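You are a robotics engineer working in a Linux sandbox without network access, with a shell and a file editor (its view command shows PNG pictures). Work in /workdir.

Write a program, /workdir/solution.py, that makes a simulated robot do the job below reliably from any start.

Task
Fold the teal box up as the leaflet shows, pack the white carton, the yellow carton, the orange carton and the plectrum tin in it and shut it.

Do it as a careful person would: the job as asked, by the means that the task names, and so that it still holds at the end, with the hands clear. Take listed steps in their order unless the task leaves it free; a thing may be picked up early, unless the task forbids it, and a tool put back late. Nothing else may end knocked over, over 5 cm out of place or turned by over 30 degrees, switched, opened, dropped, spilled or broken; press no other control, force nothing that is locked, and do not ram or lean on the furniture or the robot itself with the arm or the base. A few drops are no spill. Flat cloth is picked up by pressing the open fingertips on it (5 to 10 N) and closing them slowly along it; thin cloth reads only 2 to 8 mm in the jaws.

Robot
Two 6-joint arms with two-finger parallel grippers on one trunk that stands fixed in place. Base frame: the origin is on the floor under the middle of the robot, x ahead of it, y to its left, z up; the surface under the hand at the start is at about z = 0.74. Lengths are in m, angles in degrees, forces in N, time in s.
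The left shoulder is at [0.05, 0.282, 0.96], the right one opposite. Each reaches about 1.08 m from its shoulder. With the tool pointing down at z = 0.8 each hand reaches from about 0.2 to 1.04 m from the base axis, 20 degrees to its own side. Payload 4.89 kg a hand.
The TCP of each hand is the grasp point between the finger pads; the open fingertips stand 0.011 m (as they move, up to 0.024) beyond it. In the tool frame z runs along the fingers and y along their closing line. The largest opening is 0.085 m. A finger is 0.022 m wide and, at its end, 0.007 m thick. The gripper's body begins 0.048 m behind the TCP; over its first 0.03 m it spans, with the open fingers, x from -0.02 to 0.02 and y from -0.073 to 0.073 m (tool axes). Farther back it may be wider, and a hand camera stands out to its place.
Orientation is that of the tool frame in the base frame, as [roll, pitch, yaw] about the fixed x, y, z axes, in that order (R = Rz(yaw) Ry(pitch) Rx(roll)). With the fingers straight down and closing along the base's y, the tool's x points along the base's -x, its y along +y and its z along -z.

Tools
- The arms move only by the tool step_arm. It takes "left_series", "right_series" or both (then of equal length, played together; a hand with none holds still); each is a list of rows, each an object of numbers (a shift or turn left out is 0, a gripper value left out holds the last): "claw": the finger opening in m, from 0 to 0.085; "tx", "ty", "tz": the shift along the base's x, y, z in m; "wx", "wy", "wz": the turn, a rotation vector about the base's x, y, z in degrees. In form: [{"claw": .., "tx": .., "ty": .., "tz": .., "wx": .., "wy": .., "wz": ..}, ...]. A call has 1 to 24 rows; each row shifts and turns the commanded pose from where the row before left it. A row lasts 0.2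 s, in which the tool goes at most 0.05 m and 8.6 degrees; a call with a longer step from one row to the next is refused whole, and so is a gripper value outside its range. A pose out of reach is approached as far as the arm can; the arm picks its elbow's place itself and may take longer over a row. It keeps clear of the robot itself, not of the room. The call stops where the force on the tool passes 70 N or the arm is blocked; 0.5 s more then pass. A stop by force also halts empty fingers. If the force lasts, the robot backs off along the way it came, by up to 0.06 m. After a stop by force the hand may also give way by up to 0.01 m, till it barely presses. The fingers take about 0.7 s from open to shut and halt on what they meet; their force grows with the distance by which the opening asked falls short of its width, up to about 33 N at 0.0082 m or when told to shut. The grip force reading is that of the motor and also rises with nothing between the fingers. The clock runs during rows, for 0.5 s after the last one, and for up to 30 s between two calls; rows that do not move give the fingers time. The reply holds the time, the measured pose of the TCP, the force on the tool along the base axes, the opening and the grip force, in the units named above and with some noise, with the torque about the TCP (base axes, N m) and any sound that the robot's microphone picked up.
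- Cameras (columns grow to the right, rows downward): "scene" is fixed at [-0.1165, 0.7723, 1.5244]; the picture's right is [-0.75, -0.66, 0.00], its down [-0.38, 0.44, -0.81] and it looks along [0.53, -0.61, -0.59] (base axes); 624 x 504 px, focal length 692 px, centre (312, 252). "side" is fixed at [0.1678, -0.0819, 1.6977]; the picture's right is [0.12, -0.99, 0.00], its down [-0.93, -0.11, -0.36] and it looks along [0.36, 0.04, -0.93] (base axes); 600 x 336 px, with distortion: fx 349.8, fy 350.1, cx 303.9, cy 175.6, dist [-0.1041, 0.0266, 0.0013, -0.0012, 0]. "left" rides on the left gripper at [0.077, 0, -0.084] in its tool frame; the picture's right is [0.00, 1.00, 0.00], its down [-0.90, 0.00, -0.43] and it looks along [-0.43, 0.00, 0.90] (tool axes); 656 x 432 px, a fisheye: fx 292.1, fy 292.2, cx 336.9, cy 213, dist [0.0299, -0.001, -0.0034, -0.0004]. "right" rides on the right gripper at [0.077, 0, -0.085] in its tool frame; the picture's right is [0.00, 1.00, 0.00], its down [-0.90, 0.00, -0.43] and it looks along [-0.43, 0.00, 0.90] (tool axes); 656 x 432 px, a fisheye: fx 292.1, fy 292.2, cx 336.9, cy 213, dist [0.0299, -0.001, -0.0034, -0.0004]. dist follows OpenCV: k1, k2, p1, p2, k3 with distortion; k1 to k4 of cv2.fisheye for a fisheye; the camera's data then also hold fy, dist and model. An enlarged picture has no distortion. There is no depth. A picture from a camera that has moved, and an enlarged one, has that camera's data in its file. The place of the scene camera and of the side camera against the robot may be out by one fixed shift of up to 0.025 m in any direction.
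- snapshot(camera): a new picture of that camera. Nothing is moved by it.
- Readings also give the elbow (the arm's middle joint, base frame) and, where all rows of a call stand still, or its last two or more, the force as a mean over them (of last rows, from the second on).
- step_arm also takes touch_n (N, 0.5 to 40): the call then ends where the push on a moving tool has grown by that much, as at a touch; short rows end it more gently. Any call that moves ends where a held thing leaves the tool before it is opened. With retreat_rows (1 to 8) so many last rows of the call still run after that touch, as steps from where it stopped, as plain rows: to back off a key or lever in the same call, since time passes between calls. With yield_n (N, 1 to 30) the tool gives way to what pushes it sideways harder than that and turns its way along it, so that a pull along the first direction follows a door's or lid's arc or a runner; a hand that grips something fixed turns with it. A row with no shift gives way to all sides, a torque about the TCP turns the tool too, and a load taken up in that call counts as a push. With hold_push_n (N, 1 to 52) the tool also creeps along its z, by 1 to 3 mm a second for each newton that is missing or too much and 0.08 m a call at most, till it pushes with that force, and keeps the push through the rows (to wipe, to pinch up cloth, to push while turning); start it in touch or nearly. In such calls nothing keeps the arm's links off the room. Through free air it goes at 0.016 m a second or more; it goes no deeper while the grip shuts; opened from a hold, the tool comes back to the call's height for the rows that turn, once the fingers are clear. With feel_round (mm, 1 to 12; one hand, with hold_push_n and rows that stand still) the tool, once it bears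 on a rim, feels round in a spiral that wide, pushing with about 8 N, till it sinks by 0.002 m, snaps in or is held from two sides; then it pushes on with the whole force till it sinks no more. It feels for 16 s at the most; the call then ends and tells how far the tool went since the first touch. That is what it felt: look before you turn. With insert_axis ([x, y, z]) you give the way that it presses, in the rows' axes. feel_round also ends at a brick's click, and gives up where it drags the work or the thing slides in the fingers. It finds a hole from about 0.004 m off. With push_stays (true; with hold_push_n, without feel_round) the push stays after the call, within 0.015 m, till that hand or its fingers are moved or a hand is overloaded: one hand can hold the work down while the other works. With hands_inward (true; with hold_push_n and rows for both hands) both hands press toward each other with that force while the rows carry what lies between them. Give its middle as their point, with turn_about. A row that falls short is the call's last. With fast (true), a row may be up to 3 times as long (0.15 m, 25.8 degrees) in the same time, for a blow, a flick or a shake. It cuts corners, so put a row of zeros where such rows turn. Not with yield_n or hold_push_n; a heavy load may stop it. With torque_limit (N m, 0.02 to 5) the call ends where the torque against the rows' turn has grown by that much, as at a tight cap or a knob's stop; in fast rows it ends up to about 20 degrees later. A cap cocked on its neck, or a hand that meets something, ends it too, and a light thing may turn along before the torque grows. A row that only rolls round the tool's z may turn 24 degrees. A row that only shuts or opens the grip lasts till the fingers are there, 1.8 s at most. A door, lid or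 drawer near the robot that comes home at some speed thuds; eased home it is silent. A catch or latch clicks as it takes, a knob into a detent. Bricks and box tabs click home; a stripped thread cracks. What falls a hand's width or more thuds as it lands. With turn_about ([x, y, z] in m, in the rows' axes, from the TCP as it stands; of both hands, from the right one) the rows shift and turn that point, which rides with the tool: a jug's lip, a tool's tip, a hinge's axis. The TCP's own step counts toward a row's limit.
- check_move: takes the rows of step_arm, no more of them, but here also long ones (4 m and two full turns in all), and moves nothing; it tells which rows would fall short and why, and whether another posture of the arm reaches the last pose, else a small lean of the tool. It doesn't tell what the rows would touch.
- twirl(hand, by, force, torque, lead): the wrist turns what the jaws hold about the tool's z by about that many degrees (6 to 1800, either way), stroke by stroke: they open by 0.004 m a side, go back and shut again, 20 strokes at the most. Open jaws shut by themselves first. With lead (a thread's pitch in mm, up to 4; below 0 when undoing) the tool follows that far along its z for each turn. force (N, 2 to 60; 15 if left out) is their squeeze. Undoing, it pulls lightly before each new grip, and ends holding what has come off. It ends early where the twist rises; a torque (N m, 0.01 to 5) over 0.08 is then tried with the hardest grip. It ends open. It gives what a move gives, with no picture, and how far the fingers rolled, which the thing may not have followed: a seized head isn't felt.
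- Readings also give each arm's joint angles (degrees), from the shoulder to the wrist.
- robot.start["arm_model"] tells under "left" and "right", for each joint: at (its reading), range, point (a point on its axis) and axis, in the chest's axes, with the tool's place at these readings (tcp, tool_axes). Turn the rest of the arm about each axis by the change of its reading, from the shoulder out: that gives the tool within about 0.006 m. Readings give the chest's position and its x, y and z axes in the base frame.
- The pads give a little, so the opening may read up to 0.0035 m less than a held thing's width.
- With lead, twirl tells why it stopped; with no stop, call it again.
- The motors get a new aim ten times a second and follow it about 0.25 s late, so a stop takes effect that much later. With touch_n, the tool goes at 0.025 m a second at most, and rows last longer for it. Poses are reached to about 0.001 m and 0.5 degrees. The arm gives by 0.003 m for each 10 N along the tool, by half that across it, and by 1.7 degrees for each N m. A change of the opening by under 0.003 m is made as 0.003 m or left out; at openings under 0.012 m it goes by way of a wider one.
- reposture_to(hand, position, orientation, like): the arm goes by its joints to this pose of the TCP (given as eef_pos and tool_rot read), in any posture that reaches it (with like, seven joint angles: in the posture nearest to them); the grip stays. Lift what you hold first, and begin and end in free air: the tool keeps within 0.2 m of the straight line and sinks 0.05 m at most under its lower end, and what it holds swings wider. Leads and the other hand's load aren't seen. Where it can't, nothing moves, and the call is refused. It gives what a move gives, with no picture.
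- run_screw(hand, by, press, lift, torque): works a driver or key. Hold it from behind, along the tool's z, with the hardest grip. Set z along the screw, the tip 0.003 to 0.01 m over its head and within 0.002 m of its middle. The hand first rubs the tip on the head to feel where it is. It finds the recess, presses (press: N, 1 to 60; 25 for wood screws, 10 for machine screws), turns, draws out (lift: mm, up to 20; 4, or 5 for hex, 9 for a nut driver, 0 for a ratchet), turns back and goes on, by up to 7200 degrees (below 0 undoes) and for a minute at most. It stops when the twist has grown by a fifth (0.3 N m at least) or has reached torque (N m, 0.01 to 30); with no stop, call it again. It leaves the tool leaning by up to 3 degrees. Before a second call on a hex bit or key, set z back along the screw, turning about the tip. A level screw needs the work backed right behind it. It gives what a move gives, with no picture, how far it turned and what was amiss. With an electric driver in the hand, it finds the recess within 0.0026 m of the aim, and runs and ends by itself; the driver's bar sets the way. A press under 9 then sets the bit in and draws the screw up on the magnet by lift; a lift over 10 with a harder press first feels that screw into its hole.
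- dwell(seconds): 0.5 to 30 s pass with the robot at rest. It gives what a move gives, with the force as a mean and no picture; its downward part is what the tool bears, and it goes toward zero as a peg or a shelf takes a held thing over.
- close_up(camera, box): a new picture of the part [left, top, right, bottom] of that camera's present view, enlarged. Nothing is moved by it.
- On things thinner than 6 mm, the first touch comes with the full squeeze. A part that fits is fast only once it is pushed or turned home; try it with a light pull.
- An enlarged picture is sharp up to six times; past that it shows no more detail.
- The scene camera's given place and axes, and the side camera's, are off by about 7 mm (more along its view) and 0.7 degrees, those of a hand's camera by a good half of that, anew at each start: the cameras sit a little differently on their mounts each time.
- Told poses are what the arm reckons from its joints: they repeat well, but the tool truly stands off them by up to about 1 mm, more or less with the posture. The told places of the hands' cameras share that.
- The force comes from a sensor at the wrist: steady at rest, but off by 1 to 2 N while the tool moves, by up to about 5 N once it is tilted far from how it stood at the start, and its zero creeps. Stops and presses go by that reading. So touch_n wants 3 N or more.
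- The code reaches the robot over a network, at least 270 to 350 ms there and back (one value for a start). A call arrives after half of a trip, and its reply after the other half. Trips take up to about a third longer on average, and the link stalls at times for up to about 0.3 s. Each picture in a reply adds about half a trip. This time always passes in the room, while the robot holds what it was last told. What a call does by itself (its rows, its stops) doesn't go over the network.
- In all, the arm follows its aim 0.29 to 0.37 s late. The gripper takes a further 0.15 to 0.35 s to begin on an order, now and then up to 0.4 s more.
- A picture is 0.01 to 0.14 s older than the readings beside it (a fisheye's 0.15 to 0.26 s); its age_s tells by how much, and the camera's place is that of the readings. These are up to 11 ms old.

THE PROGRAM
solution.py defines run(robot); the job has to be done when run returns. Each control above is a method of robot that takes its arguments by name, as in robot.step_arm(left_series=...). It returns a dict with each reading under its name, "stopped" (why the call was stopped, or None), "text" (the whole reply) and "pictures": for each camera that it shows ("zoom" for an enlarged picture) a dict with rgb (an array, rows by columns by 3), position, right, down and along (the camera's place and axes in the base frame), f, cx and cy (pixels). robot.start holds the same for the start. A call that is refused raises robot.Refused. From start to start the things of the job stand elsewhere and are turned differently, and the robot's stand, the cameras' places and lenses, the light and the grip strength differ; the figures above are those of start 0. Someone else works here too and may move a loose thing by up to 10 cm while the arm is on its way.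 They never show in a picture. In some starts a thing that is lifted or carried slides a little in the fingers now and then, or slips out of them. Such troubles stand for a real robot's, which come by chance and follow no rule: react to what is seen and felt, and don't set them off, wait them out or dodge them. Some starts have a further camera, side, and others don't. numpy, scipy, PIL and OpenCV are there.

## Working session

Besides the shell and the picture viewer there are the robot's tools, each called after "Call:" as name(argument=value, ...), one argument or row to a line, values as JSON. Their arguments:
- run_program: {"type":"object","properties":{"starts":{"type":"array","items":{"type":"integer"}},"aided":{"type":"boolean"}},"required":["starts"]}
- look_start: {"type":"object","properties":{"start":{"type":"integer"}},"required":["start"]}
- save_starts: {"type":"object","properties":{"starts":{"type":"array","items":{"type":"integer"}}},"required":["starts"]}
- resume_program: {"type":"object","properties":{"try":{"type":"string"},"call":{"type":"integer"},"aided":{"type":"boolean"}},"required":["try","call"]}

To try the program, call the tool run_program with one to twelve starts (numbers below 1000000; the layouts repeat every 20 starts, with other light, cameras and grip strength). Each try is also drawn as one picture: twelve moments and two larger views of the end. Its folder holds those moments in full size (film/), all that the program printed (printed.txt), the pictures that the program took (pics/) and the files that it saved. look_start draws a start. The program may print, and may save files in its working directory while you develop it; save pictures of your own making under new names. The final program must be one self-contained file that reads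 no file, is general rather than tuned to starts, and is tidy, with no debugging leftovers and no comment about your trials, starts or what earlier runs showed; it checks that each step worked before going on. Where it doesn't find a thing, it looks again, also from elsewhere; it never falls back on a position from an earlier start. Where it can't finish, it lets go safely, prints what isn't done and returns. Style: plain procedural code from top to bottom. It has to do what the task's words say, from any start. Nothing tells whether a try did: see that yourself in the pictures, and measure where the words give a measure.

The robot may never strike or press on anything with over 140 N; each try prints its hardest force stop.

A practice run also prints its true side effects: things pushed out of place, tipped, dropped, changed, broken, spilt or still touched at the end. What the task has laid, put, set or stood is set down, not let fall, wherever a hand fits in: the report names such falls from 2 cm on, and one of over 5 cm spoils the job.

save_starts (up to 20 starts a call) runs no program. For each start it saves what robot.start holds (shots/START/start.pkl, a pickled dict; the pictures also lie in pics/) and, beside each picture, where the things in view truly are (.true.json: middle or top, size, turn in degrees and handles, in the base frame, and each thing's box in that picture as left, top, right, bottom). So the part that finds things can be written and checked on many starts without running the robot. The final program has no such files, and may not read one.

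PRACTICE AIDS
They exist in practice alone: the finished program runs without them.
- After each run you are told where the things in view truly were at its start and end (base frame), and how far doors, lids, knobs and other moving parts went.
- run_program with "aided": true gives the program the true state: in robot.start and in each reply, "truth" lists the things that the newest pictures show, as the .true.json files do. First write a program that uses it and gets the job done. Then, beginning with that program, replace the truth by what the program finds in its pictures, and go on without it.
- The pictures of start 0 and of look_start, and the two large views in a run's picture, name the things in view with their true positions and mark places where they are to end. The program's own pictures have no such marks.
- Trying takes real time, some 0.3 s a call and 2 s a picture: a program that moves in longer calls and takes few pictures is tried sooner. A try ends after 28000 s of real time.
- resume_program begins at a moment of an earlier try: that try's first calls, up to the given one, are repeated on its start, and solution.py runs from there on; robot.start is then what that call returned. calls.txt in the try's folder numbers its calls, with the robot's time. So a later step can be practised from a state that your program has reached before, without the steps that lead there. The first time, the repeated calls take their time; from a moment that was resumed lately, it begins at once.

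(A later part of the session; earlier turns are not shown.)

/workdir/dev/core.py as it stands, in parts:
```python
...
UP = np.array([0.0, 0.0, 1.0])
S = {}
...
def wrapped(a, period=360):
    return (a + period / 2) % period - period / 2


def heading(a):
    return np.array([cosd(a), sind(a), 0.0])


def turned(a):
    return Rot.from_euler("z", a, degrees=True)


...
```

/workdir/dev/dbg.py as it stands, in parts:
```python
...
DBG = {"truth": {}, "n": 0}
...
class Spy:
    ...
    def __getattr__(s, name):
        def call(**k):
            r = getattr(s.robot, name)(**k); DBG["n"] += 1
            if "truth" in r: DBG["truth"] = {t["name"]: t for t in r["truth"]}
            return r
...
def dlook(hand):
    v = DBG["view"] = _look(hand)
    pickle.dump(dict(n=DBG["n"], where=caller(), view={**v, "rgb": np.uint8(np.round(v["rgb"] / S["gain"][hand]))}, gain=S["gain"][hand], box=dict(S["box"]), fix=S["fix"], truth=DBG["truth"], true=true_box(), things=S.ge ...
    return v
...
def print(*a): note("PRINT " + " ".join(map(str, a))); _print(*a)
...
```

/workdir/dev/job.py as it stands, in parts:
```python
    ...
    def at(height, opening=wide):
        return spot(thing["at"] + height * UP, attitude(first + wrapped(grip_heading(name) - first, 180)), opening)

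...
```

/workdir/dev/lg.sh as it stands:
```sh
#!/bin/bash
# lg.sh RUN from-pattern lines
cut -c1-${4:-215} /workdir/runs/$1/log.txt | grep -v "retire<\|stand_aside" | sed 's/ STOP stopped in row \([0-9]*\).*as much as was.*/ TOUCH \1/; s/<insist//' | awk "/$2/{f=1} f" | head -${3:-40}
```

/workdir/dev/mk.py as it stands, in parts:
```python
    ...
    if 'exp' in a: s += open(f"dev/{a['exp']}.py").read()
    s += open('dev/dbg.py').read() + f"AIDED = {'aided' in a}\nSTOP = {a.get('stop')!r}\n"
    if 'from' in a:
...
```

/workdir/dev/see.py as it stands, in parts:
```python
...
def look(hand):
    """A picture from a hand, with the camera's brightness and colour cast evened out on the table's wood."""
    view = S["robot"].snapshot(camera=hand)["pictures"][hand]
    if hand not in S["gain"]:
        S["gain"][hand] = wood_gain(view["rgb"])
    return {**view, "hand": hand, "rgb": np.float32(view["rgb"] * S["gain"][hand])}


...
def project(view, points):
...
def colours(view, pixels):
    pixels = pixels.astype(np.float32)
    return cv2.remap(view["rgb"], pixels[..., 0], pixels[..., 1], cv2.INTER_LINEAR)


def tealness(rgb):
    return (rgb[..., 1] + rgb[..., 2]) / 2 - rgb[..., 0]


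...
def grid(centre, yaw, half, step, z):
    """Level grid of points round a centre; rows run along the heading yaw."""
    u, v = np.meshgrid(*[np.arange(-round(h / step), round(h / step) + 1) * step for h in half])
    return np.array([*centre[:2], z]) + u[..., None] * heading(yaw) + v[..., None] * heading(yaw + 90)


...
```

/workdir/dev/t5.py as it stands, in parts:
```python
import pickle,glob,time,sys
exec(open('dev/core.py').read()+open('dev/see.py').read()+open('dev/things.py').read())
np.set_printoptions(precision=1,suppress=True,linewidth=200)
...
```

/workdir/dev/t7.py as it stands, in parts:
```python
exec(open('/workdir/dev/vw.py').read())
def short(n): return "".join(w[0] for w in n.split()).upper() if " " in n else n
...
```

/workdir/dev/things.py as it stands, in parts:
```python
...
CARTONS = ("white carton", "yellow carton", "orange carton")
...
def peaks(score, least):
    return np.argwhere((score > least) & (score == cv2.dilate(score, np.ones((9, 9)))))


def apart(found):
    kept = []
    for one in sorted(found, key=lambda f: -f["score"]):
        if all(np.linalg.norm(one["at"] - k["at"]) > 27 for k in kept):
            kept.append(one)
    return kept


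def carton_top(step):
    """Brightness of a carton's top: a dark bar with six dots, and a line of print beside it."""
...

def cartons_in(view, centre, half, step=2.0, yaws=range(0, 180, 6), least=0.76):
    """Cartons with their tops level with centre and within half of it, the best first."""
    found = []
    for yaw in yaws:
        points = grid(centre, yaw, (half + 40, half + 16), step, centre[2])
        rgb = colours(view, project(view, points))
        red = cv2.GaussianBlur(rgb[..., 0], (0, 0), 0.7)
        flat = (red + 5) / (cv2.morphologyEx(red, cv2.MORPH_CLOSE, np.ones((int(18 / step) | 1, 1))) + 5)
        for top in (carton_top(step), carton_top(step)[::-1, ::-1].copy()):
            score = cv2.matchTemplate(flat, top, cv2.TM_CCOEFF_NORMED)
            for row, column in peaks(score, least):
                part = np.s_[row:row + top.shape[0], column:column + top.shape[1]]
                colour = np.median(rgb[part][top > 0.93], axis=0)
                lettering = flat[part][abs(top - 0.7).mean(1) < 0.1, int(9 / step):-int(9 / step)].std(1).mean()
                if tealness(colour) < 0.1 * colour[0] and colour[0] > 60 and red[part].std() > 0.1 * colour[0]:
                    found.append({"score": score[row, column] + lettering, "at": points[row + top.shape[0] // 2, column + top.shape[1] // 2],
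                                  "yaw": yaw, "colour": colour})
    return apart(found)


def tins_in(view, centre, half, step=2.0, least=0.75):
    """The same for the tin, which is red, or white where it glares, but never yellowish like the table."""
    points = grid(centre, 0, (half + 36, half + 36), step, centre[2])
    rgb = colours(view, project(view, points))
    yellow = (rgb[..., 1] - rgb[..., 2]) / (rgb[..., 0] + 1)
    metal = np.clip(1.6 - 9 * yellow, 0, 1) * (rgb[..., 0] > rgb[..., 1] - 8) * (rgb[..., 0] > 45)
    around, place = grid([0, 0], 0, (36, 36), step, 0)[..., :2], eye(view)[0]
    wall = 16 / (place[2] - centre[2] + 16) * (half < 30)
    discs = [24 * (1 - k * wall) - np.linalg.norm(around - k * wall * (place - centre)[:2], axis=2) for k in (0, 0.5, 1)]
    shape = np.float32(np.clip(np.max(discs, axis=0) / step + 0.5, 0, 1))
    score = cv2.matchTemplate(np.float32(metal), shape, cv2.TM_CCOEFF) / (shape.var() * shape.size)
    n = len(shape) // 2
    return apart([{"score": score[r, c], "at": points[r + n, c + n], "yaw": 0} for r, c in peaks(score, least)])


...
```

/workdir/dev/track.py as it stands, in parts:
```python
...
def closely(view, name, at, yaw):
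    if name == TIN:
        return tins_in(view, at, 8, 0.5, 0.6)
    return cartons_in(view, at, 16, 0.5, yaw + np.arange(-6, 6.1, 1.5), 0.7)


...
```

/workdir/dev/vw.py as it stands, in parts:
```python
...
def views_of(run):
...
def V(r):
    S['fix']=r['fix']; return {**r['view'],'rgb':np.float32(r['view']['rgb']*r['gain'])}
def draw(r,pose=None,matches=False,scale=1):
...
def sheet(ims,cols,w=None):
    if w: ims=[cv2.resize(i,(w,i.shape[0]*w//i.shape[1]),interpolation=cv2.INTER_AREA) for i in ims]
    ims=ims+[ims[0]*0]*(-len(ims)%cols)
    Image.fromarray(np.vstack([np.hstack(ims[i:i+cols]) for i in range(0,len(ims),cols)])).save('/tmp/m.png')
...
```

Call:
run_program(
  starts=[43,44,46,48],
  aided=true,
)

```text
start 43: the program ran to its end; ended at 879 s after 375 calls; force stops 0; side effects: none; picture: runs/057_start43/film.png
truly, at the start (base frame, m): teal box middle [0.603, 0.083, 0.741], turned -94.0 degrees; white carton middle [0.519, 0.365, 0.75], turned -87.0 degrees; teal box inside top [0.605, 0.083, 0.743], turned -94.0 degrees; yellow carton middle [0.656, 0.377, 0.75], turned 119.0 degrees; orange carton middle [0.687, -0.219, 0.75], turned 174.0 degrees; plectrum tin middle [0.506, -0.174, 0.748], turned 116.0 degrees; teal box right back ear middle [0.675, -0.036, 0.741], turned to 0.0 degrees (shut 90.0, open 0.0); teal box right side middle [0.594, -0.03, 0.741], turned to 0.0 degrees (shut 90.0, open 0.0); teal box right lid wing middle [0.756, -0.032, 0.741], turned to 0.0 degrees (shut 90.0, open 0.0); teal box left front ear middle [0.527, 0.203, 0.741], turned to -0.0 degrees (shut 90.0, open 0.0); teal box right front ear middle [0.51, -0.024, 0.741], turned to -0.0 degrees (shut 90.0, open 0.0); teal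 box left side middle [0.611, 0.197, 0.741], turned to 0.0 degrees (shut 90.0, open 0.0); teal box back wall middle [0.684, 0.077, 0.741], turned to -0.0 degrees (shut 90.0, open 0.0); teal box lid middle [0.761, 0.072, 0.741], turned to -0.0 degrees (shut 90.0, open 0.0); teal box left back ear middle [0.692, 0.191, 0.741], turned to 0.0 degrees (shut 90.0, open 0.0); teal box inner wall middle [0.47, 0.093, 0.741], turned to -0.0 degrees (shut 90.0, open 0.0)
truly, at the end (base frame, m): teal box middle [0.496, 0.032, 0.741], turned -93.0 degrees; white carton middle [0.499, 0.059, 0.753], turned -3.0 degrees; teal box inside top [0.498, 0.032, 0.743], turned -93.0 degrees; yellow carton middle [0.502, 0.091, 0.753], turned 177.0 degrees; orange carton middle [0.496, 0.027, 0.753], turned 177.0 degrees; plectrum tin middle [0.496, -0.02, 0.751], turned -157.0 degrees; teal box right lid wing middle [0.497, -0.055, 0.768], turned to 88.7 degrees (shut 90.0, open 0.0); teal box right side middle [0.492, -0.059, 0.764], turned to 90.9 degrees (shut 90.0, open 0.0); teal box left side middle [0.5, 0.123, 0.764], turned to 90.7 degrees (shut 90.0, open 0.0); teal box left lid wing middle [0.505, 0.119, 0.768], turned to 88.3 degrees (shut 90.0, open 0.0); teal box left front ear middle [0.443, 0.097, 0.764], turned to 89.6 degrees (shut 90.0, open 0.0); teal box right front ear middle [0.437, -0.028, 0.764], turned to 89.6 degrees (shut 90.0, open 0.0); teal box right back ear middle [0.549, -0.036, 0.763], turned to 89.4 degrees (shut 90.0, open 0.0); teal box left back ear middle [0.555, 0.095, 0.764], turned to 89.4 degrees (shut 90.0, open 0.0); teal box lid middle [0.503, 0.032, 0.785], turned to 94.6 degrees (shut 90.0, open 0.0); teal box wall top middle [0.44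, 0.035, 0.787], turned to 80.8 degrees (shut 90.0, open 0.0)
truly, parts that move: teal box right back ear turns from 90 (shut) to 0 (open) degrees: 0 at the start, -76.9 to 149.3 on the way, 89.4 at the end; teal box right side turns from 90 (shut) to 0 (open) degrees: 0 at the start, 0 to 160.3 on the way, 90.9 at the end; teal box right lid wing turns from 90 (shut) to 0 (open) degrees: 0 at the start, 0 to 165.2 on the way, 88.7 at the end; teal box left front ear turns from 90 (shut) to 0 (open) degrees: -0 at the start, -77.1 to 152.9 on the way, 89.6 at the end; teal box right front ear turns from 90 (shut) to 0 (open) degrees: -0 at the start, -76.9 to 152.7 on the way, 89.6 at the end; teal box left side turns from 90 (shut) to 0 (open) degrees: 0 at the start, 0 to 160.3 on the way, 90.7 at the end; teal box back wall turns from 90 (shut) to 0 (open) degrees: -0 at the start, -0.1 to 87.3 on the way, 87.3 at the end; teal box lid turns from 90 (shut) to 0 (open) degrees: -0 at the start, -1.9 to 94.6 on the way, 94.6 at the end
Trying again to pack the white carton: the fingers met more resistance than they should
Trying again to pack the white carton: the fingers met more resistance than they should
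Trying again to pack the orange carton: the fingers met more resistance than they should
The box is folded, packed and shut.

start 44: the program ran to its end; ended at 737 s after 316 calls; force stops 0; side effects: none; picture: runs/057_start44/film.png
truly, at the start (base frame, m): teal box middle [0.502, 0.058, 0.741], turned -105.0 degrees; white carton middle [0.444, 0.294, 0.75], turned 86.0 degrees; teal box inside top [0.504, 0.058, 0.743], turned -105.0 degrees; yellow carton middle [0.547, 0.327, 0.75], turned 168.0 degrees; orange carton middle [0.523, -0.235, 0.75], turned 42.0 degrees; plectrum tin middle [0.432, -0.23, 0.748], turned 75.0 degrees; teal box right lid wing middle [0.63, -0.084, 0.741], turned to 0.0 degrees (shut 90.0, open 0.0); teal box left side middle [0.533, 0.169, 0.741], turned to 0.0 degrees (shut 90.0, open 0.0); teal box left back ear middle [0.611, 0.147, 0.741], turned to 0.0 degrees (shut 90.0, open 0.0); teal box right back ear middle [0.55, -0.073, 0.741], turned to 0.0 degrees (shut 90.0, open 0.0); teal box left front ear middle [0.452, 0.191, 0.741], turned to -0.0 degrees (shut 90.0, open 0.0); teal box left lid wing middle [0.685, 0.115, 0.741], turned to 0.0 degrees (shut 90.0, open 0.0); teal box right side middle [0.472, -0.052, 0.741], turned to 0.0 degrees (shut 90.0, open 0.0); teal box lid flap middle [0.724, -0.003, 0.741], turned to 0.0 degrees (shut 90.0, open 0.0); teal box lid middle [0.655, 0.016, 0.741], turned to -0.0 degrees (shut 90.0, open 0.0); teal box back wall middle [0.581, 0.037, 0.741], turned to -0.0 degrees (shut 90.0, open 0.0)
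truly, at the end (base frame, m): teal box middle [0.501, 0.001, 0.741], turned -90.0 degrees; white carton middle [0.5, 0.027, 0.753], turned 0.0 degrees; teal box inside top [0.502, 0.001, 0.743], turned -90.0 degrees; yellow carton middle [0.5, 0.059, 0.753], turned 180.0 degrees; orange carton middle [0.501, -0.005, 0.753], turned 0.0 degrees; plectrum tin middle [0.504, -0.051, 0.751], turned 166.0 degrees; teal box right lid wing middle [0.505, -0.087, 0.769], turned to 88.9 degrees (shut 90.0, open 0.0); teal box right side middle [0.5, -0.09, 0.764], turned to 90.7 degrees (shut 90.0, open 0.0); teal box left side middle [0.501, 0.092, 0.764], turned to 90.6 degrees (shut 90.0, open 0.0); teal box left lid wing middle [0.506, 0.088, 0.769], turned to 90.0 degrees (shut 90.0, open 0.0); teal box right front ear middle [0.445, -0.062, 0.764], turned to 89.6 degrees (shut 90.0, open 0.0); teal box left front ear middle [0.445, 0.064, 0.764], turned to 89.6 degrees (shut 90.0, open 0.0); teal box right back ear middle [0.556, -0.065, 0.764], turned to 89.4 degrees (shut 90.0, open 0.0); teal box left back ear middle [0.557, 0.066, 0.764], turned to 89.4 degrees (shut 90.0, open 0.0); teal box lid middle [0.508, 0.001, 0.785], turned to 93.9 degrees (shut 90.0, open 0.0); teal box wall top middle [0.445, 0.001, 0.787], turned to 80.4 degrees (shut 90.0, open 0.0)
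truly, parts that move: teal box right lid wing turns from 90 (shut) to 0 (open) degrees: 0 at the start, 0 to 164.9 on the way, 88.9 at the end; teal box left side turns from 90 (shut) to 0 (open) degrees: 0 at the start, 0 to 160.3 on the way, 90.6 at the end; teal box left back ear turns from 90 (shut) to 0 (open) degrees: 0 at the start, -76.8 to 147.9 on the way, 89.4 at the end; teal box right back ear turns from 90 (shut) to 0 (open) degrees: 0 at the start, -77 to 149.1 on the way, 89.4 at the end; teal box left front ear turns from 90 (shut) to 0 (open) degrees: -0 at the start, -76.9 to 152.6 on the way, 89.6 at the end; teal box left lid wing turns from 90 (shut) to 0 (open) degrees: 0 at the start, 0 to 167.1 on the way, 90 at the end; teal box right side turns from 90 (shut) to 0 (open) degrees: 0 at the start, 0 to 160.3 on the way, 90.7 at the end; teal box lid flap turns from 90 (shut) to 0 (open) degrees: 0 at the start, 0 to 98.3 on the way, 85.7 at the end
The box is folded, packed and shut.

start 46: the program ran to its end; ended at 775 s after 351 calls; force stops 0; side effects: none; picture: runs/057_start46/film.png
truly, at the start (base frame, m): teal box middle [0.529, 0.036, 0.741], turned -114.0 degrees; white carton middle [0.509, 0.276, 0.75], turned -61.0 degrees; teal box inside top [0.531, 0.036, 0.743], turned -114.0 degrees; yellow carton middle [0.621, 0.341, 0.75], turned -172.0 degrees; orange carton middle [0.644, -0.305, 0.75], turned 162.0 degrees; plectrum tin middle [0.523, -0.203, 0.748], turned 17.0 degrees; teal box right lid wing middle [0.635, -0.123, 0.741], turned to 0.0 degrees (shut 90.0, open 0.0); teal box lid flap middle [0.74, -0.056, 0.741], turned to 0.0 degrees (shut 90.0, open 0.0); teal box right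 back ear middle [0.558, -0.1, 0.741], turned to 0.0 degrees (shut 90.0, open 0.0); teal box left side middle [0.575, 0.141, 0.741], turned to 0.0 degrees (shut 90.0, open 0.0); teal box lid middle [0.674, -0.027, 0.741], turned to -0.0 degrees (shut 90.0, open 0.0); teal box left front ear middle [0.498, 0.175, 0.741], turned to -0.0 degrees (shut 90.0, open 0.0); teal box left back ear middle [0.649, 0.108, 0.741], turned to 0.0 degrees (shut 90.0, open 0.0); box folding leaflet middle [0.934, -0.02, 0.873], turned -92.0 degrees; teal box right side middle [0.483, -0.068, 0.741], turned to 0.0 degrees (shut 90.0, open 0.0); teal box left lid wing middle [0.718, 0.067, 0.741], turned to 0.0 degrees (shut 90.0, open 0.0)
truly, at the end (base frame, m): teal box middle [0.497, 0.004, 0.741], turned -92.0 degrees; white carton middle [0.498, 0.009, 0.753], turned -1.0 degrees; teal box inside top [0.498, 0.004, 0.743], turned -92.0 degrees; yellow carton middle [0.498, 0.058, 0.753], turned 180.0 degrees; orange carton middle [0.644, -0.305, 0.75], turned 162.0 degrees; plectrum tin middle [0.523, -0.203, 0.748], turned 17.0 degrees; teal box left side middle [0.5, 0.095, 0.764], turned to 91.0 degrees (shut 90.0, open 0.0); teal box right side middle [0.494, -0.087, 0.764], turned to 90.8 degrees (shut 90.0, open 0.0); teal box right lid wing middle [0.619, -0.087, 0.821], turned to 90.5 degrees (shut 90.0, open 0.0); teal box left lid wing middle [0.625, 0.087, 0.821], turned to 91.3 degrees (shut 90.0, open 0.0); teal box left front ear middle [0.443, 0.069, 0.764], turned to 89.6 degrees (shut 90.0, open 0.0); teal box right front ear middle [0.439, -0.056, 0.764], turned to 89.6 degrees (shut 90.0, open 0.0); teal box right back ear middle [0.552, -0.063, 0.764], turned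 to 86.9 degrees (shut 90.0, open 0.0); teal box left back ear middle [0.556, 0.068, 0.763], turned to 87.1 degrees (shut 90.0, open 0.0); teal box wall top middle [0.441, 0.006, 0.787], turned to 82.5 degrees (shut 90.0, open 0.0); teal box inner wall middle [0.444, 0.006, 0.765], turned to 96.5 degrees (shut 90.0, open 0.0)
truly, parts that move: teal box right lid wing turns from 90 (shut) to 0 (open) degrees: 0 at the start, 0 to 163.9 on the way, 90.5 at the end; teal box lid flap turns from 90 (shut) to 0 (open) degrees: 0 at the start, 0 to 96.9 on the way, 51.3 at the end; teal box right back ear turns from 90 (shut) to 0 (open) degrees: 0 at the start, -77.2 to 149.4 on the way, 86.9 at the end; teal box left side turns from 90 (shut) to 0 (open) degrees: 0 at the start, 0 to 160.5 on the way, 91 at the end; teal box lid turns from 90 (shut) to 0 (open) degrees: -0 at the start, -0 to 3 on the way, 0.4 at the end; teal box left front ear turns from 90 (shut) to 0 (open) degrees: -0 at the start, -77.5 to 152.9 on the way, 89.6 at the end; teal box left back ear turns from 90 (shut) to 0 (open) degrees: 0 at the start, -77.5 to 149.8 on the way, 87.1 at the end; teal box right side turns from 90 (shut) to 0 (open) degrees: 0 at the start, 0 to 160.4 on the way, 90.8 at the end
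Trying again to pack the orange carton: it does not lie still
Trying again to pack the orange carton: it does not lie still
Trying again to pack the orange carton: it does not lie still
Trying again to pack the orange carton: the fingers met more resistance than they should
Trying again to pack the orange carton: the fingers met more resistance than they should
Trying again to pack the orange carton: the fingers met more resistance than they should
The job is not done: could not pack the orange carton

start 48: the program ran to its end; ended at 730 s after 310 calls; force stops 0; side effects: none; picture: runs/057_start48/film.png
truly, at the start (base frame, m): teal box middle [0.53, 0.013, 0.741], turned -104.0 degrees; white carton middle [0.408, 0.192, 0.75], turned 57.0 degrees; teal box inside top [0.532, 0.013, 0.743], turned -104.0 degrees; yellow carton middle [0.551, 0.219, 0.75], turned -113.0 degrees; orange carton middle [0.584, -0.352, 0.75], turned -102.0 degrees; plectrum tin middle [0.42, -0.318, 0.748], turned -52.0 degrees; teal box left side middle [0.557, 0.124, 0.741], turned to 0.0 degrees (shut 90.0, open 0.0); teal box left front ear middle [0.475, 0.144, 0.741], turned to -0.0 degrees (shut 90.0, open 0.0); teal box right lid wing middle [0.662, -0.125, 0.741], turned to 0.0 degrees (shut 90.0, open 0.0); teal box right back ear middle [0.582, -0.117, 0.741], turned to 0.0 degrees (shut 90.0, open 0.0); teal box left back ear middle [0.636, 0.105, 0.741], turned to 0.0 degrees (shut 90.0, open 0.0); teal box right side middle [0.503, -0.098, 0.741], turned to 0.0 degrees (shut 90.0, open 0.0); teal box left lid wing middle [0.711, 0.076, 0.741], turned to 0.0 degrees (shut 90.0, open 0.0); teal box front wall middle [0.451, 0.032,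 0.741], turned to -0.0 degrees (shut 90.0, open 0.0); teal box wall top middle [0.425, 0.038, 0.741], turned to -0.0 degrees (shut 90.0, open 0.0); teal box inner wall middle [0.401, 0.044, 0.741], turned to 0.0 degrees (shut 90.0, open 0.0)
truly, at the end (base frame, m): teal box middle [0.497, -0.024, 0.741], turned -91.0 degrees; white carton middle [0.496, 0.003, 0.753], turned -1.0 degrees; teal box inside top [0.498, -0.024, 0.743], turned -91.0 degrees; yellow carton middle [0.496, 0.035, 0.753], turned 179.0 degrees; orange carton middle [0.496, -0.029, 0.753], turned 179.0 degrees; plectrum tin middle [0.498, -0.076, 0.751], turned 37.0 degrees; teal box right side middle [0.495, -0.116, 0.764], turned to 90.9 degrees (shut 90.0, open 0.0); teal box right lid wing middle [0.5, -0.112, 0.768], turned to 89.5 degrees (shut 90.0, open 0.0); teal box left side middle [0.498, 0.067, 0.764], turned to 90.6 degrees (shut 90.0, open 0.0); teal box left lid wing middle [0.503, 0.063, 0.768], turned to 88.8 degrees (shut 90.0, open 0.0); teal box right front ear middle [0.44, -0.086, 0.764], turned to 89.6 degrees (shut 90.0, open 0.0); teal box left front ear middle [0.442, 0.039, 0.764], turned to 89.6 degrees (shut 90.0, open 0.0); teal box right back ear middle [0.552, -0.091, 0.764], turned to 89.4 degrees (shut 90.0, open 0.0); teal box left back ear middle [0.553, 0.041, 0.764], turned to 89.4 degrees (shut 90.0, open 0.0); teal box lid middle [0.504, -0.025, 0.785], turned to 94.5 degrees (shut 90.0, open 0.0); teal box wall top middle [0.441, -0.024, 0.787], turned to 77.9 degrees (shut 90.0, open 0.0)
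truly, parts that move: teal box left side turns from 90 (shut) to 0 (open) degrees: 0 at the start, 0 to 159.9 on the way, 90.6 at the end; teal box left front ear turns from 90 (shut) to 0 (open) degrees: -0 at the start, -75.5 to 152.6 on the way, 89.6 at the end; teal box right lid wing turns from 90 (shut) to 0 (open) degrees: 0 at the start, 0 to 165.3 on the way, 89.5 at the end; teal box right back ear turns from 90 (shut) to 0 (open) degrees: 0 at the start, -77.6 to 149.4 on the way, 89.4 at the end; teal box left back ear turns from 90 (shut) to 0 (open) degrees: 0 at the start, -75.5 to 148.3 on the way, 89.4 at the end; teal box right side turns from 90 (shut) to 0 (open) degrees: 0 at the start, 0 to 160.5 on the way, 90.9 at the end; teal box left lid wing turns from 90 (shut) to 0 (open) degrees: 0 at the start, 0 to 163.7 on the way, 88.8 at the end; teal box front wall turns from 90 (shut) to 0 (open) degrees: -0 at the start, -0.1 to 90.6 on the way, 89.5 at the end
The box is folded, packed and shut.
```

```bash
cd /workdir; dev/lg.sh 057_start46 "pack the orange" 60 230; echo; dev/lg.sh 057_start43 "pack the white" 24 230
```

```text
== 17 pack the orange carton
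#249 BOX pack 0.86 [496.7   4.4 -92.3] moved [ 0.3  0.9 -0.5] err [-0.3  0.4 -0.3] 
#250 t=588.8 pick_up<pack r [305.2 159.3  55.2] err [0.6 0.3 0.2] F [-0.2 -0.5  0.9] o 47.9 
#251 THING sight_thing orange carton local [315.  157.1  20. ] yaw 160 moved 11.3 err [ -2.9 -11.6   0.1] -2 tilt 0
#252 t=591.0 pick_up<pack r [314.9 157.3  55.5] err [-0.   0.1  0.5] F [-0.5  0.   0.8] o 47.9 
#253 THING sight_thing orange carton local [303.6 160.8  20. ] yaw 162 moved 12.8 err [ 1.2 -0.4  0.1] 0 tilt 0
#254 t=593.2 pick_up<pack r [303.9 161.2  55.3] err [0.3 0.4 0.3] F [-0.5 -0.1  0.4] o 47.9 
#255 THING sight_thing orange carton local [315.  157.1  20. ] yaw 160 moved 12.7 err [ -2.9 -11.6   0.1] -2 tilt 0
#256 t=595.5 pick_up<pack r [315.2 157.2  55.4] err [0.3 0.1 0.4] F [-0.3  0.2  0.5] o 47.9 
#257 THING sight_thing orange carton local [303.6 160.9  20. ] yaw 162 moved 12.8 err [ 1.2 -0.3  0.1] 0 tilt 0
#258 t=597.8 pick_up<pack r [303.9 161.1  55.7] err [0.3 0.3 0.7] F [-0.5  0.1  0.6] o 47.9 
PRINT Trying again to pack the orange carton: it does not lie still
#262 BOX insist<dinsist 0.78 [497.    4.7 -92.1] moved [0.3 0.2 0.2] err [-0.   0.7 -0.1] 
#264 t=611.9 hunt<pack r [303.3 189.7 169.9] err [ 0.2 -0.  -0.1] F [-1.2 -0.5  0.6] o 60.1 
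#268 BOX pack 0.84 [496.8   4.7 -92.3] moved [-0.2  0.  -0.2] err [-0.2  0.7 -0.3] 
#269 t=623.3 pick_up<pack r [304.2 160.8  56. ] err [ 0.6 -0.   1. ] F [ 0.  -0.4  0.8] o 47.9 
#270 THING sight_thing orange carton local [315.3 157.6  20. ] yaw 160 moved 12.8 err [ -2.5 -11.8   0.1] -2 tilt 0
#271 t=625.6 pick_up<pack r [316.3 157.   55.8] err [ 1.1 -0.6  0.8] F [-0.3 -0.2  0.6] o 47.9 
#272 THING sight_thing orange carton local [303.8 160.8  20. ] yaw 162 moved 12.8 err [ 1.2 -0.3  0.1] 0 tilt 0
#273 t=627.9 pick_up<pack r [304.1 160.5  55.6] err [ 0.4 -0.3  0.6] F [-0.7 -0.2  0.6] o 47.9 
#274 THING sight_thing orange carton local [315.2 157.1  20. ] yaw 160 moved 12.7 err [ -2.9 -11.6   0.1] -2 tilt 0
#275 t=630.2 pick_up<pack r [315.2 156.8  55.8] err [ 0.1 -0.3  0.8] F [-0.7 -0.2  0.3] o 47.9 
#276 THING sight_thing orange carton local [303.6 160.3  20. ] yaw 162 moved 12.8 err [ 0.8 -0.2  0.1] 0 tilt 0
#277 t=632.5 pick_up<pack r [304.6 159.7  55.8] err [ 1.1 -0.6  0.8] F [-0.6 -0.1  0.5] o 47.9 
PRINT Trying again to pack the orange carton: it does not lie still
#281 BOX insist<dinsist 0.79 [496.5   4.7 -92. ] moved [-0.3 -0.   0.3] err [-0.5  0.7 -0. ] 
#283 t=646.4 hunt<pack r [303.3 188.6 170.3] err [ 0.  -0.6  0.3] F [-0.1 -0.4  0.4] o 60.1 
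#287 BOX pack 0.86 [496.8   4.7 -92.3] moved [ 0.2  0.  -0.3] err [-0.2  0.7 -0.3] 
#288 t=657.9 pick_up<pack r [303.  160.5  54.9] err [-0.6 -0.1 -0.1] F [-0.5 -0.2  0.7] o 47.9 
#289 THING sight_thing orange carton local [315.3 157.7  20. ] yaw 160 moved 12.8 err [ -2.5 -11.8   0.1] -2 tilt 0
#290 t=660.2 pick_up<pack r [315.2 157.3  55.1] err [-0.  -0.5  0.1] F [-0.8 -0.1  0.6] o 47.9 
#291 THING sight_thing orange carton local [303.7 161.   20. ] yaw 162 moved 12.8 err [ 1.2 -0.3  0.1] 0 tilt 0
#292 t=662.5 pick_up<pack r [303.8 160.7  55.3] err [ 0.1 -0.3  0.3] F [-0.4  0.   0.4] o 47.9 
#293 THING sight_thing orange carton local [315.1 157.3  20. ] yaw 160 moved 12.7 err [ -2.9 -11.6   0.1] -2 tilt 0
#294 t=664.7 pick_up<pack r [314.9 157.2  55.4] err [-0.2 -0.2  0.4] F [-0.9 -0.2  0.4] o 47.9 
#295 THING sight_thing orange carton local [303.7 161.   20. ] yaw 162 moved 12.8 err [ 1.2 -0.3  0.1] 0 tilt 0
#296 t=666.9 pick_up<pack r [303.9 161.1  55.3] err [0.3 0.1 0.3] F [-0.2 -0.   0.7] o 47.9 
PRINT Trying again to pack the orange carton: it does not lie still
#300 BOX insist<dinsist 0.80 [496.7   4.4 -92.1] moved [-0.1 -0.3  0.2] err [-0.3  0.4 -0.1] 
#302 t=680.7 hunt<pack r [303.9 190.7 170. ] err [ 0.9  0.9 -0. ] F [-0.8 -0.5  0.1] o 60.1 
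#306 BOX pack 0.84 [496.8   4.5 -92.5] moved [ 0.1  0.1 -0.4] err [-0.2  0.5 -0.5] 
#307 t=692.0 pick_up<pack r [302.6 162.6  54.6] err [-0.4  0.8 -0.4] F [-0.6 -0.2  0.9] o 47.9 
#308 THING sight_thing orange carton local [314.5 158.1  20. ] yaw 160 moved 12.7 err [ -2.9 -11.6   0.1] -2 tilt 0
#309 t=694.4 pick_up<pack r [313.8 158.7  54.6] err [-0.6  0.6 -0.4] F [-0.7 -0.2  0.1] o 47.9 
#310 THING sight_thing orange carton local [314.6 158.6  20. ] yaw 160 moved 0.5 err [ -2.5 -11.7   0.1] -2 tilt 0
#311 t=696.6 pick_up<pack r [313.7 158.8  54.6] err [-0.9  0.2 -0.4] F [-1.  -0.2  0.1] o 47.9 
#312 t=699.4 pick_up<pack r [313.8 160.1  19.8] err [0. 0. 0.] F [-0.4 -0.1  1.5] o 47.9 TOUCH 10
PRINT Trying again to pack the orange carton: the fingers met more resistance than they should
#316 BOX insist<dinsist 0.76 [497.    4.3 -92.2] moved [ 0.1 -0.3  0.3] err [-0.   0.3 -0.2] 
#318 t=713.6 hunt<pack r [313.4 186.2 170.1] err [-0.5 -0.8  0.1] F [-0.7 -0.2  0.6] o 60.1 
#322 BOX pack 0.85 [496.8   4.5 -92.4] moved [-0.1  0.2 -0.1] err [-0.2  0.5 -0.4] 
#323 t=724.8 pick_up<pack r [304.2 161.4  54.7] err [ 0.9  0.5 -0.3] F [-0.8 -0.   1. ] o 47.9 
#324 THING sight_thing orange carton local [314.8 157.4  20. ] yaw 160 moved 12.7 err [ -2.9 -11.6   0.1] -2 tilt 0
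#325 t=727.1 pick_up<pack r [314.5 157.4  54.3] err [-0.3  0.2 -0.7] F [-0.8 -0.1  0.5] o 47.9 
#326 THING sight_thing orange carton local [315.  157.8  20. ] yaw 160 moved 0.5 err [ -2.5 -11.7   0.1] -2 tilt 0
#327 t=729.4 pick_up<pack r [315.3 158.   54.3] err [ 0.4  0.3 -0.7] F [-1.1 -0.1  0.5] o 47.9 
#328 t=732.1 pick_up<pack r [315.  158.5  20. ] err [0. 0. 0.] F [-0.4  0.3  1.5] o 47.9 TOUCH 10
PRINT Trying again to pack the orange carton: the fingers met more resistance than they should
#332 BOX insist<dinsist 0.77 [496.9   4.4 -92.2] moved [ 0.1 -0.1  0.2] err [-0.1  0.4 -0.2] 
#334 t=746.4 hunt<pack r [315.4 187.4 169.5] err [ 1.   0.7 -0.5] F [-1.  -0.3  0.4] o 60.1 

== 15 pack the white carton
#235 BOX pack 0.89 [495.8  33.  -91.4] moved [-0.2  0.2  0.3] err [-2.2  0.   0.6] 
#236 t=580.0 pick_up<pack l [-333.2   24.    54.6] err [ 0.2 -0.8 -0.4] F [-0.3  0.3  0.4] o 48.3 
#237 THING sight_thing white carton local [-333.   27.   20.] yaw 93 moved 3.6 err [11.8  0.2  0.2] 0 tilt 0
#238 t=582.6 pick_up<pack l [-333.1   26.3   54.9] err [-0.1 -0.6 -0.1] F [-0.1  0.7  0.6] o 48.3 
#239 THING sight_thing white carton local [-332.5   27.    20. ] yaw 88 moved 2.8 err [11.8 -0.3  0.2] -4 tilt 0
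#240 t=585.0 pick_up<pack l [-332.1   26.3   55. ] err [ 0.4 -0.6 -0. ] F [-0.6  0.4  0.6] o 48.3 
#241 t=587.8 pick_up<pack l [-332.    26.4   19.4] err [0. 0. 0.] F [-0.3  0.3  1.8] o 48.3 TOUCH 10
PRINT Trying again to pack the white carton: the fingers met more resistance than they should
#245 BOX insist<dinsist 0.80 [496.7  32.4 -91.6] moved [ 0.9 -0.6 -0.3] err [-1.3 -0.6  0.4] 
#247 t=604.0 hunt<pack l [-334.3   54.4  170.5] err [-0.2 -0.1  0.4] F [-0.7  0.6  0.4] o 60.5 
#251 BOX pack 0.85 [496.1  33.  -91.3] moved [-0.6  0.7  0.4] err [-1.9  0.   0.7] 
#252 t=613.8 pick_up<pack l [-332.3   25.1   54.1] err [ 0.  -0.  -0.9] F [-0.3  0.4  0.5] o 48.3 
#253 THING sight_thing white carton local [-332.4   26.7   20. ] yaw 88 moved 2.3 err [11.3 -0.3  0.2] -4 tilt 0
#254 t=616.2 pick_up<pack l [-332.3   26.1   54.2] err [ 0.  -0.5 -0.8] F [-0.4  0.6  0.5] o 48.3 
#255 t=619.0 pick_up<pack l [-332.3   27.    19.2] err [0. 0. 0.] F [-0.4  0.8  2.2] o 48.3 TOUCH 10
PRINT Trying again to pack the white carton: the fingers met more resistance than they should
#259 BOX insist<dinsist 0.79 [496.4  32.6 -91.4] moved [ 0.3 -0.4 -0.1] err [-1.6 -0.4  0.6] 
#261 t=635.2 hunt<pack l [-333.4   56.5  169.7] err [ 0.1  0.5 -0.4] F [-0.1  0.1  0.9] o 60.5 
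#265 BOX pack 0.87 [496.1  33.  -91.4] moved [-0.2  0.4  0. ] err [-1.9 -0.   0.6] 
#266 t=645.1 pick_up<pack l [-335.1   25.8   55.3] err [-0.5 -0.3  0.3] F [-0.4  0.4  0.5] o 48.3 
#267 THING sight_thing white carton local [-332.2   14.6   20. ] yaw 93 moved 13.2 err [-0.4 -0.3  0.2] 0 tilt 0
#268 t=647.5 pick_up<pack l [-333.2   14.7   55.2] err [-0.9  0.1  0.2] F [-0.3  0.8  0.4] o 48.3 
#269 THING sight_thing white carton local [-332.2   14.6   20. ] yaw 93 moved 0.0 err [-0.4 -0.3  0.2] 0 tilt 0
```

```bash
cd /workdir; cat > /tmp/a.py <<'E'
exec(open('/workdir/dev/t7.py').read())
ims=[]
for run,ns,name in (('057_start46',(251,253,255),'orange carton'),('057_start43',(237,239,267),'white carton')):
    R={r['n']:r for r in views_of(run)}
    for n in ns:
        r=R[n]; v=V(r); t=r['truth'][name]; at=1000*np.array(t['centre'])+10*UP
        ims.append(np.uint8(np.clip(colours(v,project(v,grid(at,t['yaw'],(70,45),0.33,at[2]))),0,255)))
sheet(ims,3)
E
python3 /tmp/a.py
```

```text
(no output)
```

View /tmp/m.png

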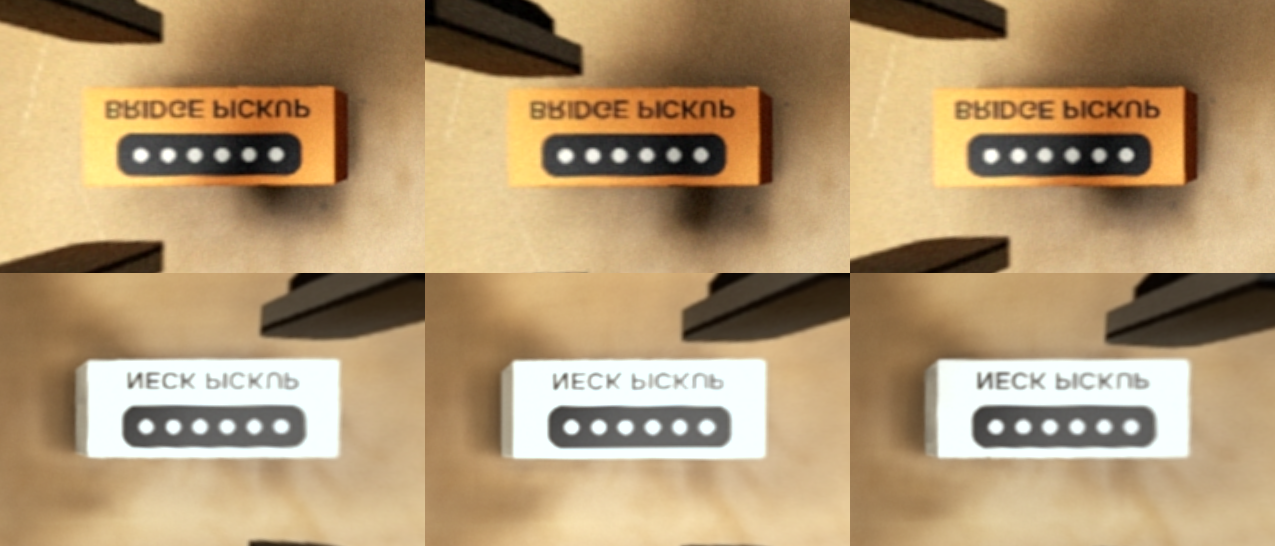

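```bash
cd /workdir; cp dev/things.py dev/old/things_a.py; python3 - <<'E'
s=open('dev/things.py').read()
a=s.index('def cartons_in'); b=s.index('def tins_in')
s=s[:a]+'''def lettering(view, centre, yaw):
    """How much fine print there is on a line through centre."""
    red = colours(view, project(view, grid(centre, yaw, (26, 1), 0.5, centre[2])))[..., 0].mean(0)
    return np.mean(np.abs(2 * red[4:-4] - red[8:] - red[:-8])) / (red.mean() + 20)


def cartons_in(view, centre, half, step=2.0, yaws=range(0, 180, 6), least=0.76):
    """Cartons with their tops level with centre and within half of it, the best first."""
    found = []
    for yaw in yaws:
        points, across = grid(centre, yaw, (half + 40, half + 16), step, centre[2]), heading(yaw + 90)
        rgb = colours(view, project(view, points))
        red = cv2.GaussianBlur(rgb[..., 0], (0, 0), 0.7)
        flat = (red + 5) / (cv2.morphologyEx(red, cv2.MORPH_CLOSE, np.ones((int(18 / step) | 1, 1))) + 5)
        for way in (1, -1):
            top = carton_top(step)[::way].copy()
            score = cv2.matchTemplate(flat, top, cv2.TM_CCOEFF_NORMED)
            for row, column in peaks(score, least):
                part = np.s_[row:row + top.shape[0], column:column + top.shape[1]]
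                colour = np.median(rgb[part][top > 0.93], axis=0)
                if tealness(colour) < 0.1 * colour[0] and colour[0] > 60 and red[part].std() > 0.1 * colour[0]:
                    bar = points[row + top.shape[0] // 2, column + top.shape[1] // 2] + 6 * way * across
                    side = max((1, -1), key=lambda k: lettering(view, bar + 14 * k * across, yaw))
                    found.append({"score": score[row, column] + 0.2 * (side != way), "at": bar + 6 * side * across, "yaw": yaw, "colour": colour})
    return apart(found)


'''+s[b:]
open('dev/things.py','w').write(s)
E
cat > dev/t8.py <<'E'
exec(open('/workdir/dev/t7.py').read())
E=[]; C=[]
for run in sys.argv[1:]:
  for r in views_of(run):
    if not r['truth']: continue
    v=V(r)
    close='sight_thing' in r['where'] or 'sight_held' in r['where']
    if not close and 'hunt' not in r['where'] and 'look_round' not in r['where']: continue
    for name in CARTONS:
        t=r['truth'].get(name)
        if not t or t['tilt']>8: continue
        at=1000*np.array(t['centre'])+10*UP; dist=np.linalg.norm((at-r['tips'])[:2])
        if close and dist>60: continue
        rough=[f for f in cartons_in(v,at+[3,3,0],30)]
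        if not close:
            if rough: d=turned(-t['yaw']).apply(rough[0]['at']-at); C.append(abs(d[1])>6)
            continue
        fine=closely(v,name,rough[0]['at'],rough[0]['yaw'])[:1] if rough else []
        if not fine: print('none',r['run'],r['n'],r['where'],name,len(rough),round(dist)); continue
        d=turned(-t['yaw']).apply(fine[0]['at']-at); dy=wrapped(fine[0]['yaw']-t['yaw'],180); E.append([*d[:2],dy])
        ac=heading(t['yaw']+90); L=[lettering(v,at+k*8*ac,t['yaw']) for k in(1,-1)]+[lettering(v,at+k*20*ac,t['yaw']) for k in(1,-1)]
        if np.hypot(*d[:2])>2.5 or abs(dy)>2.5: print(r['run'],r['n'],r['where'],name,d,round(dy),round(dist),np.round(L,2).tolist())
print(len(E),np.abs(E).mean(0),'coarse flips',sum(C),len(C))
E
time python3 dev/t8.py 057 054 052 051 050 049
```

```text
none 057_start43 239 sight_thing<g white carton 0 11
057_start43 253 sight_thing<g white carton [-8.1 -0.4  0. ] -2 10 [0.33000001311302185, 0.15000000596046448, 0.009999999776482582, 0.009999999776482582]
057_start43 275 sight_held<g white carton [-1.1  2.   0. ] -5 1 [0.6200000047683716, 0.3499999940395355, 0.05999999865889549, 0.07000000029802322]
none 057_start43 292 sight_held<g white carton 0 51
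none 057_start43 298 sight_thing<g white carton 0 52
none 057_start43 325 sight_held<g white carton 0 47
057_start43 339 sight_thing<g orange carton [ -1.4 -32.6   0. ] 0 36 [0.41999998688697815, 0.20000000298023224, 0.019999999552965164, 0.07999999821186066]
057_start43 355 sight_thing<g orange carton [ -0.8 -34.1   0. ] 0 46 [0.09000000357627869, 0.15000000596046448, 0.019999999552965164, 0.019999999552965164]
057_start44 224 sight_thing<g white carton [1.8 1.8 0. ] 0 3 [0.5099999904632568, 0.20999999344348907, 0.019999999552965164, 0.009999999776482582]
057_start44 226 sight_thing<g white carton [1.8 1.8 0. ] 0 4 [0.5299999713897705, 0.23000000417232513, 0.019999999552965164, 0.009999999776482582]
none 057_start44 249 sight_held<g white carton 0 49
none 057_start44 272 sight_thing<g white carton 1 50
057_start44 280 sight_thing<g white carton [  1.5 -32.    0. ] 0 5 [0.5099999904632568, 0.2800000011920929, 0.009999999776482582, 0.019999999552965164]
057_start44 280 sight_thing<g orange carton [-0.5 32.   0. ] 0 35 [0.44999998807907104, 0.2800000011920929, 0.1899999976158142, 0.019999999552965164]
057_start44 296 sight_thing<g orange carton [-1.5 33.   0. ] 0 46 [0.5899999737739563, 0.3700000047683716, 0.07000000029802322, 0.029999999329447746]
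057_start46 223 sight_held<g white carton [ 3.  -0.4  0. ] 0 2 [0.49000000953674316, 0.4300000071525574, 0.11999999731779099, 0.12999999523162842]
057_start46 229 sight_thing<g white carton [2.5 0.1 0. ] 0 1 [0.5699999928474426, 0.3199999928474426, 0.029999999329447746, 0.029999999329447746]
none 057_start46 240 sight_held<g white carton 0 47
057_start46 240 sight_held<g yellow carton [-3.   0.4  0. ] -1 3 [0.6600000262260437, 0.550000011920929, 0.15000000596046448, 0.07000000029802322]
057_start46 246 sight_thing<g white carton [ 2.  -1.5  0. ] 0 50 [0.11999999731779099, 0.15000000596046448, 0.05000000074505806, 0.029999999329447746]
057_start48 218 sight_thing<g white carton [2.5 0.5 0. ] 0 2 [0.5299999713897705, 0.3199999928474426, 0.009999999776482582, 0.009999999776482582]
057_start48 220 sight_thing<g white carton [2.5 0.5 0. ] 0 2 [0.5, 0.30000001192092896, 0.009999999776482582, 0.009999999776482582]
none 057_start48 243 sight_held<g yellow carton 0 2
none 057_start48 249 sight_thing<g white carton 0 49
none 057_start48 260 sight_held<g white carton 0 47
057_start48 266 sight_thing<g white carton [-11.5 -30.3   0. ] -1 49 [0.6700000166893005, 0.44999998807907104, 0.05999999865889549, 0.03999999910593033]
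057_start48 274 sight_thing<g orange carton [  1.1 -33.    0. ] 1 35 [0.44999998807907104, 0.28999999165534973, 0.019999999552965164, 0.10000000149011612]
none 054_start1 276 sight_held<g white carton 0 46
054_start1 307 sight_thing<g orange carton [  1.1 -33.    0. ] 0 46 [0.3499999940395355, 0.25, 0.029999999329447746, 0.05000000074505806]
052_start20 252 sight_held<g white carton [ 2.5 -0.4  0. ] 0 2 [0.41999998688697815, 0.36000001430511475, 0.09000000357627869, 0.10999999940395355]
none 052_start20 269 sight_held<g white carton 0 49
none 052_start20 269 sight_held<g yellow carton 0 1
none 052_start20 275 sight_thing<g white carton 0 50
none 052_start20 314 sight_held<g orange carton 0 46
052_start20 320 sight_thing<g orange carton [ 0.3 32.3  0. ] 0 47 [0.5400000214576721, 0.3700000047683716, 0.18000000715255737, 0.019999999552965164]
132 [1.1 2.8 0.4] coarse flips 44 182
real	0m41.214s
user	0m40.311s
sys	0m0.598s
```

```bash
cd /workdir; python3 - <<'E'
s=open('dev/see.py').read()
s=s.replace('''    return {**view, "hand": hand, "rgb": np.float32(view["rgb"] * S["gain"][hand])}''','''    gain = S["gain"][hand]
    return {**view, "hand": hand, "raw": view["rgb"], "rgb": np.float32(np.minimum(view["rgb"] * gain, 255 * gain[0]))}''')
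open('dev/see.py','w').write(s)
s=open('dev/things.py').read()
s=s.replace("tealness(colour) < 0.1 * colour[0]","tealness(colour) < 0.25 * colour[0]")
open('dev/things.py','w').write(s)
s=open('dev/vw.py').read()
s=s.replace("np.float32(r['view']['rgb']*r['gain'])","np.float32(np.minimum(r['view']['rgb']*r['gain'],255*r['gain'][0]))")
open('dev/vw.py','w').write(s)
s=open('dev/dbg.py').read()
s=s.replace('''view={**v, "rgb": np.uint8(np.round(v["rgb"] / S["gain"][hand]))}''','''view={**v, "rgb": DBG["raw"]}''')
s=s.replace('''            if "truth" in r: DBG''','''            if name == "snapshot": DBG["raw"] = r["pictures"][k["camera"]]["rgb"]
            if "truth" in r: DBG''')
open('dev/dbg.py','w').write(s)
s=open('dev/see.py').read()
s=s.replace('"raw": view["rgb"], ','')
open('dev/see.py','w').write(s)
s=open('dev/t8.py').read()
s=s.replace("dist>60","dist>25").replace("at+[3,3,0],30)]","at+[3,3,0],18)]; SC.append((rough[0]['score'] if rough else 0,r['run'],r['n'],name)) if close else 0").replace("E=[]; C=[]","E=[]; C=[]; SC=[]").replace("np.round(L,2).tolist()","[round(float(l),2) for l in L]")
s+="print([(round(float(a),2),b[:3]+b[9:],c,d[0]) for a,b,c,d in sorted(SC)[:10]])\n"
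s=s.replace("np.hypot(*d[:2])>2.5","np.hypot(*d[:2])>3.2")
open('dev/t8.py','w').write(s)
E
time python3 dev/t8.py 057 054 052 051 050 049; python3 - <<'E'
exec(open('/workdir/dev/vw.py').read())
for run in ('057','054','056'):
    print({(r['run'][9:],r['view']['hand'][0]):tuple(np.round(r['gain'],2).tolist()) for r in views_of(run)})
E
```

```text
none 057_start48 243 sight_held<g yellow carton 0 2
none 052_start20 269 sight_held<g yellow carton 0 1
105 [1.  0.6 0.4] coarse flips 39 182
[(0.0, '05220', 269, 'y'), (0.0, '05748', 243, 'y'), (0.98, '05746', 240, 'y'), (0.98, '05120', 269, 'y'), (1.0, '05744', 272, 'o'), (1.0, '0545', 352, 'o'), (1.01, '0545', 308, 'y'), (1.01, '05743', 292, 'y'), (1.02, '05220', 288, 'o'), (1.03, '0545', 27, 'o')]
{('43', 'l'): (0.98, 1.1, 1.16), ('43', 'r'): (1.09, 1.12, 1.12), ('44', 'l'): (0.97, 0.95, 0.91), ('44', 'r'): (0.9, 0.86, 0.78), ('46', 'l'): (1.09, 1.1, 1.07), ('46', 'r'): (1.12, 1.11, 1.05), ('48', 'l'): (1.0, 1.0, 0.98), ('48', 'r'): (0.93, 0.91, 0.89)}
{('1', 'l'): (1.01, 1.04, 1.08), ('1', 'r'): (1.05, 1.06, 1.06), ('2', 'l'): (0.97, 0.92, 0.91), ('2', 'r'): (0.97, 0.98, 0.96), ('5', 'l'): (1.11, 1.17, 1.24), ('5', 'r'): (1.81, 1.63, 1.59), ('7', 'l'): (0.98, 1.0, 0.99), ('7', 'r'): (1.08, 1.11, 1.12)}
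{('10', 'l'): (1.11, 1.1, 1.08), ('10', 'r'): (0.97, 0.99, 0.97), ('12', 'l'): (1.04, 1.08, 1.09), ('12', 'r'): (0.95, 0.97, 0.96), ('5', 'l'): (1.11, 1.17, 1.24), ('5', 'r'): (1.81, 1.63, 1.59)}
real	0m41.937s
user	0m40.665s
sys	0m1.335s
```

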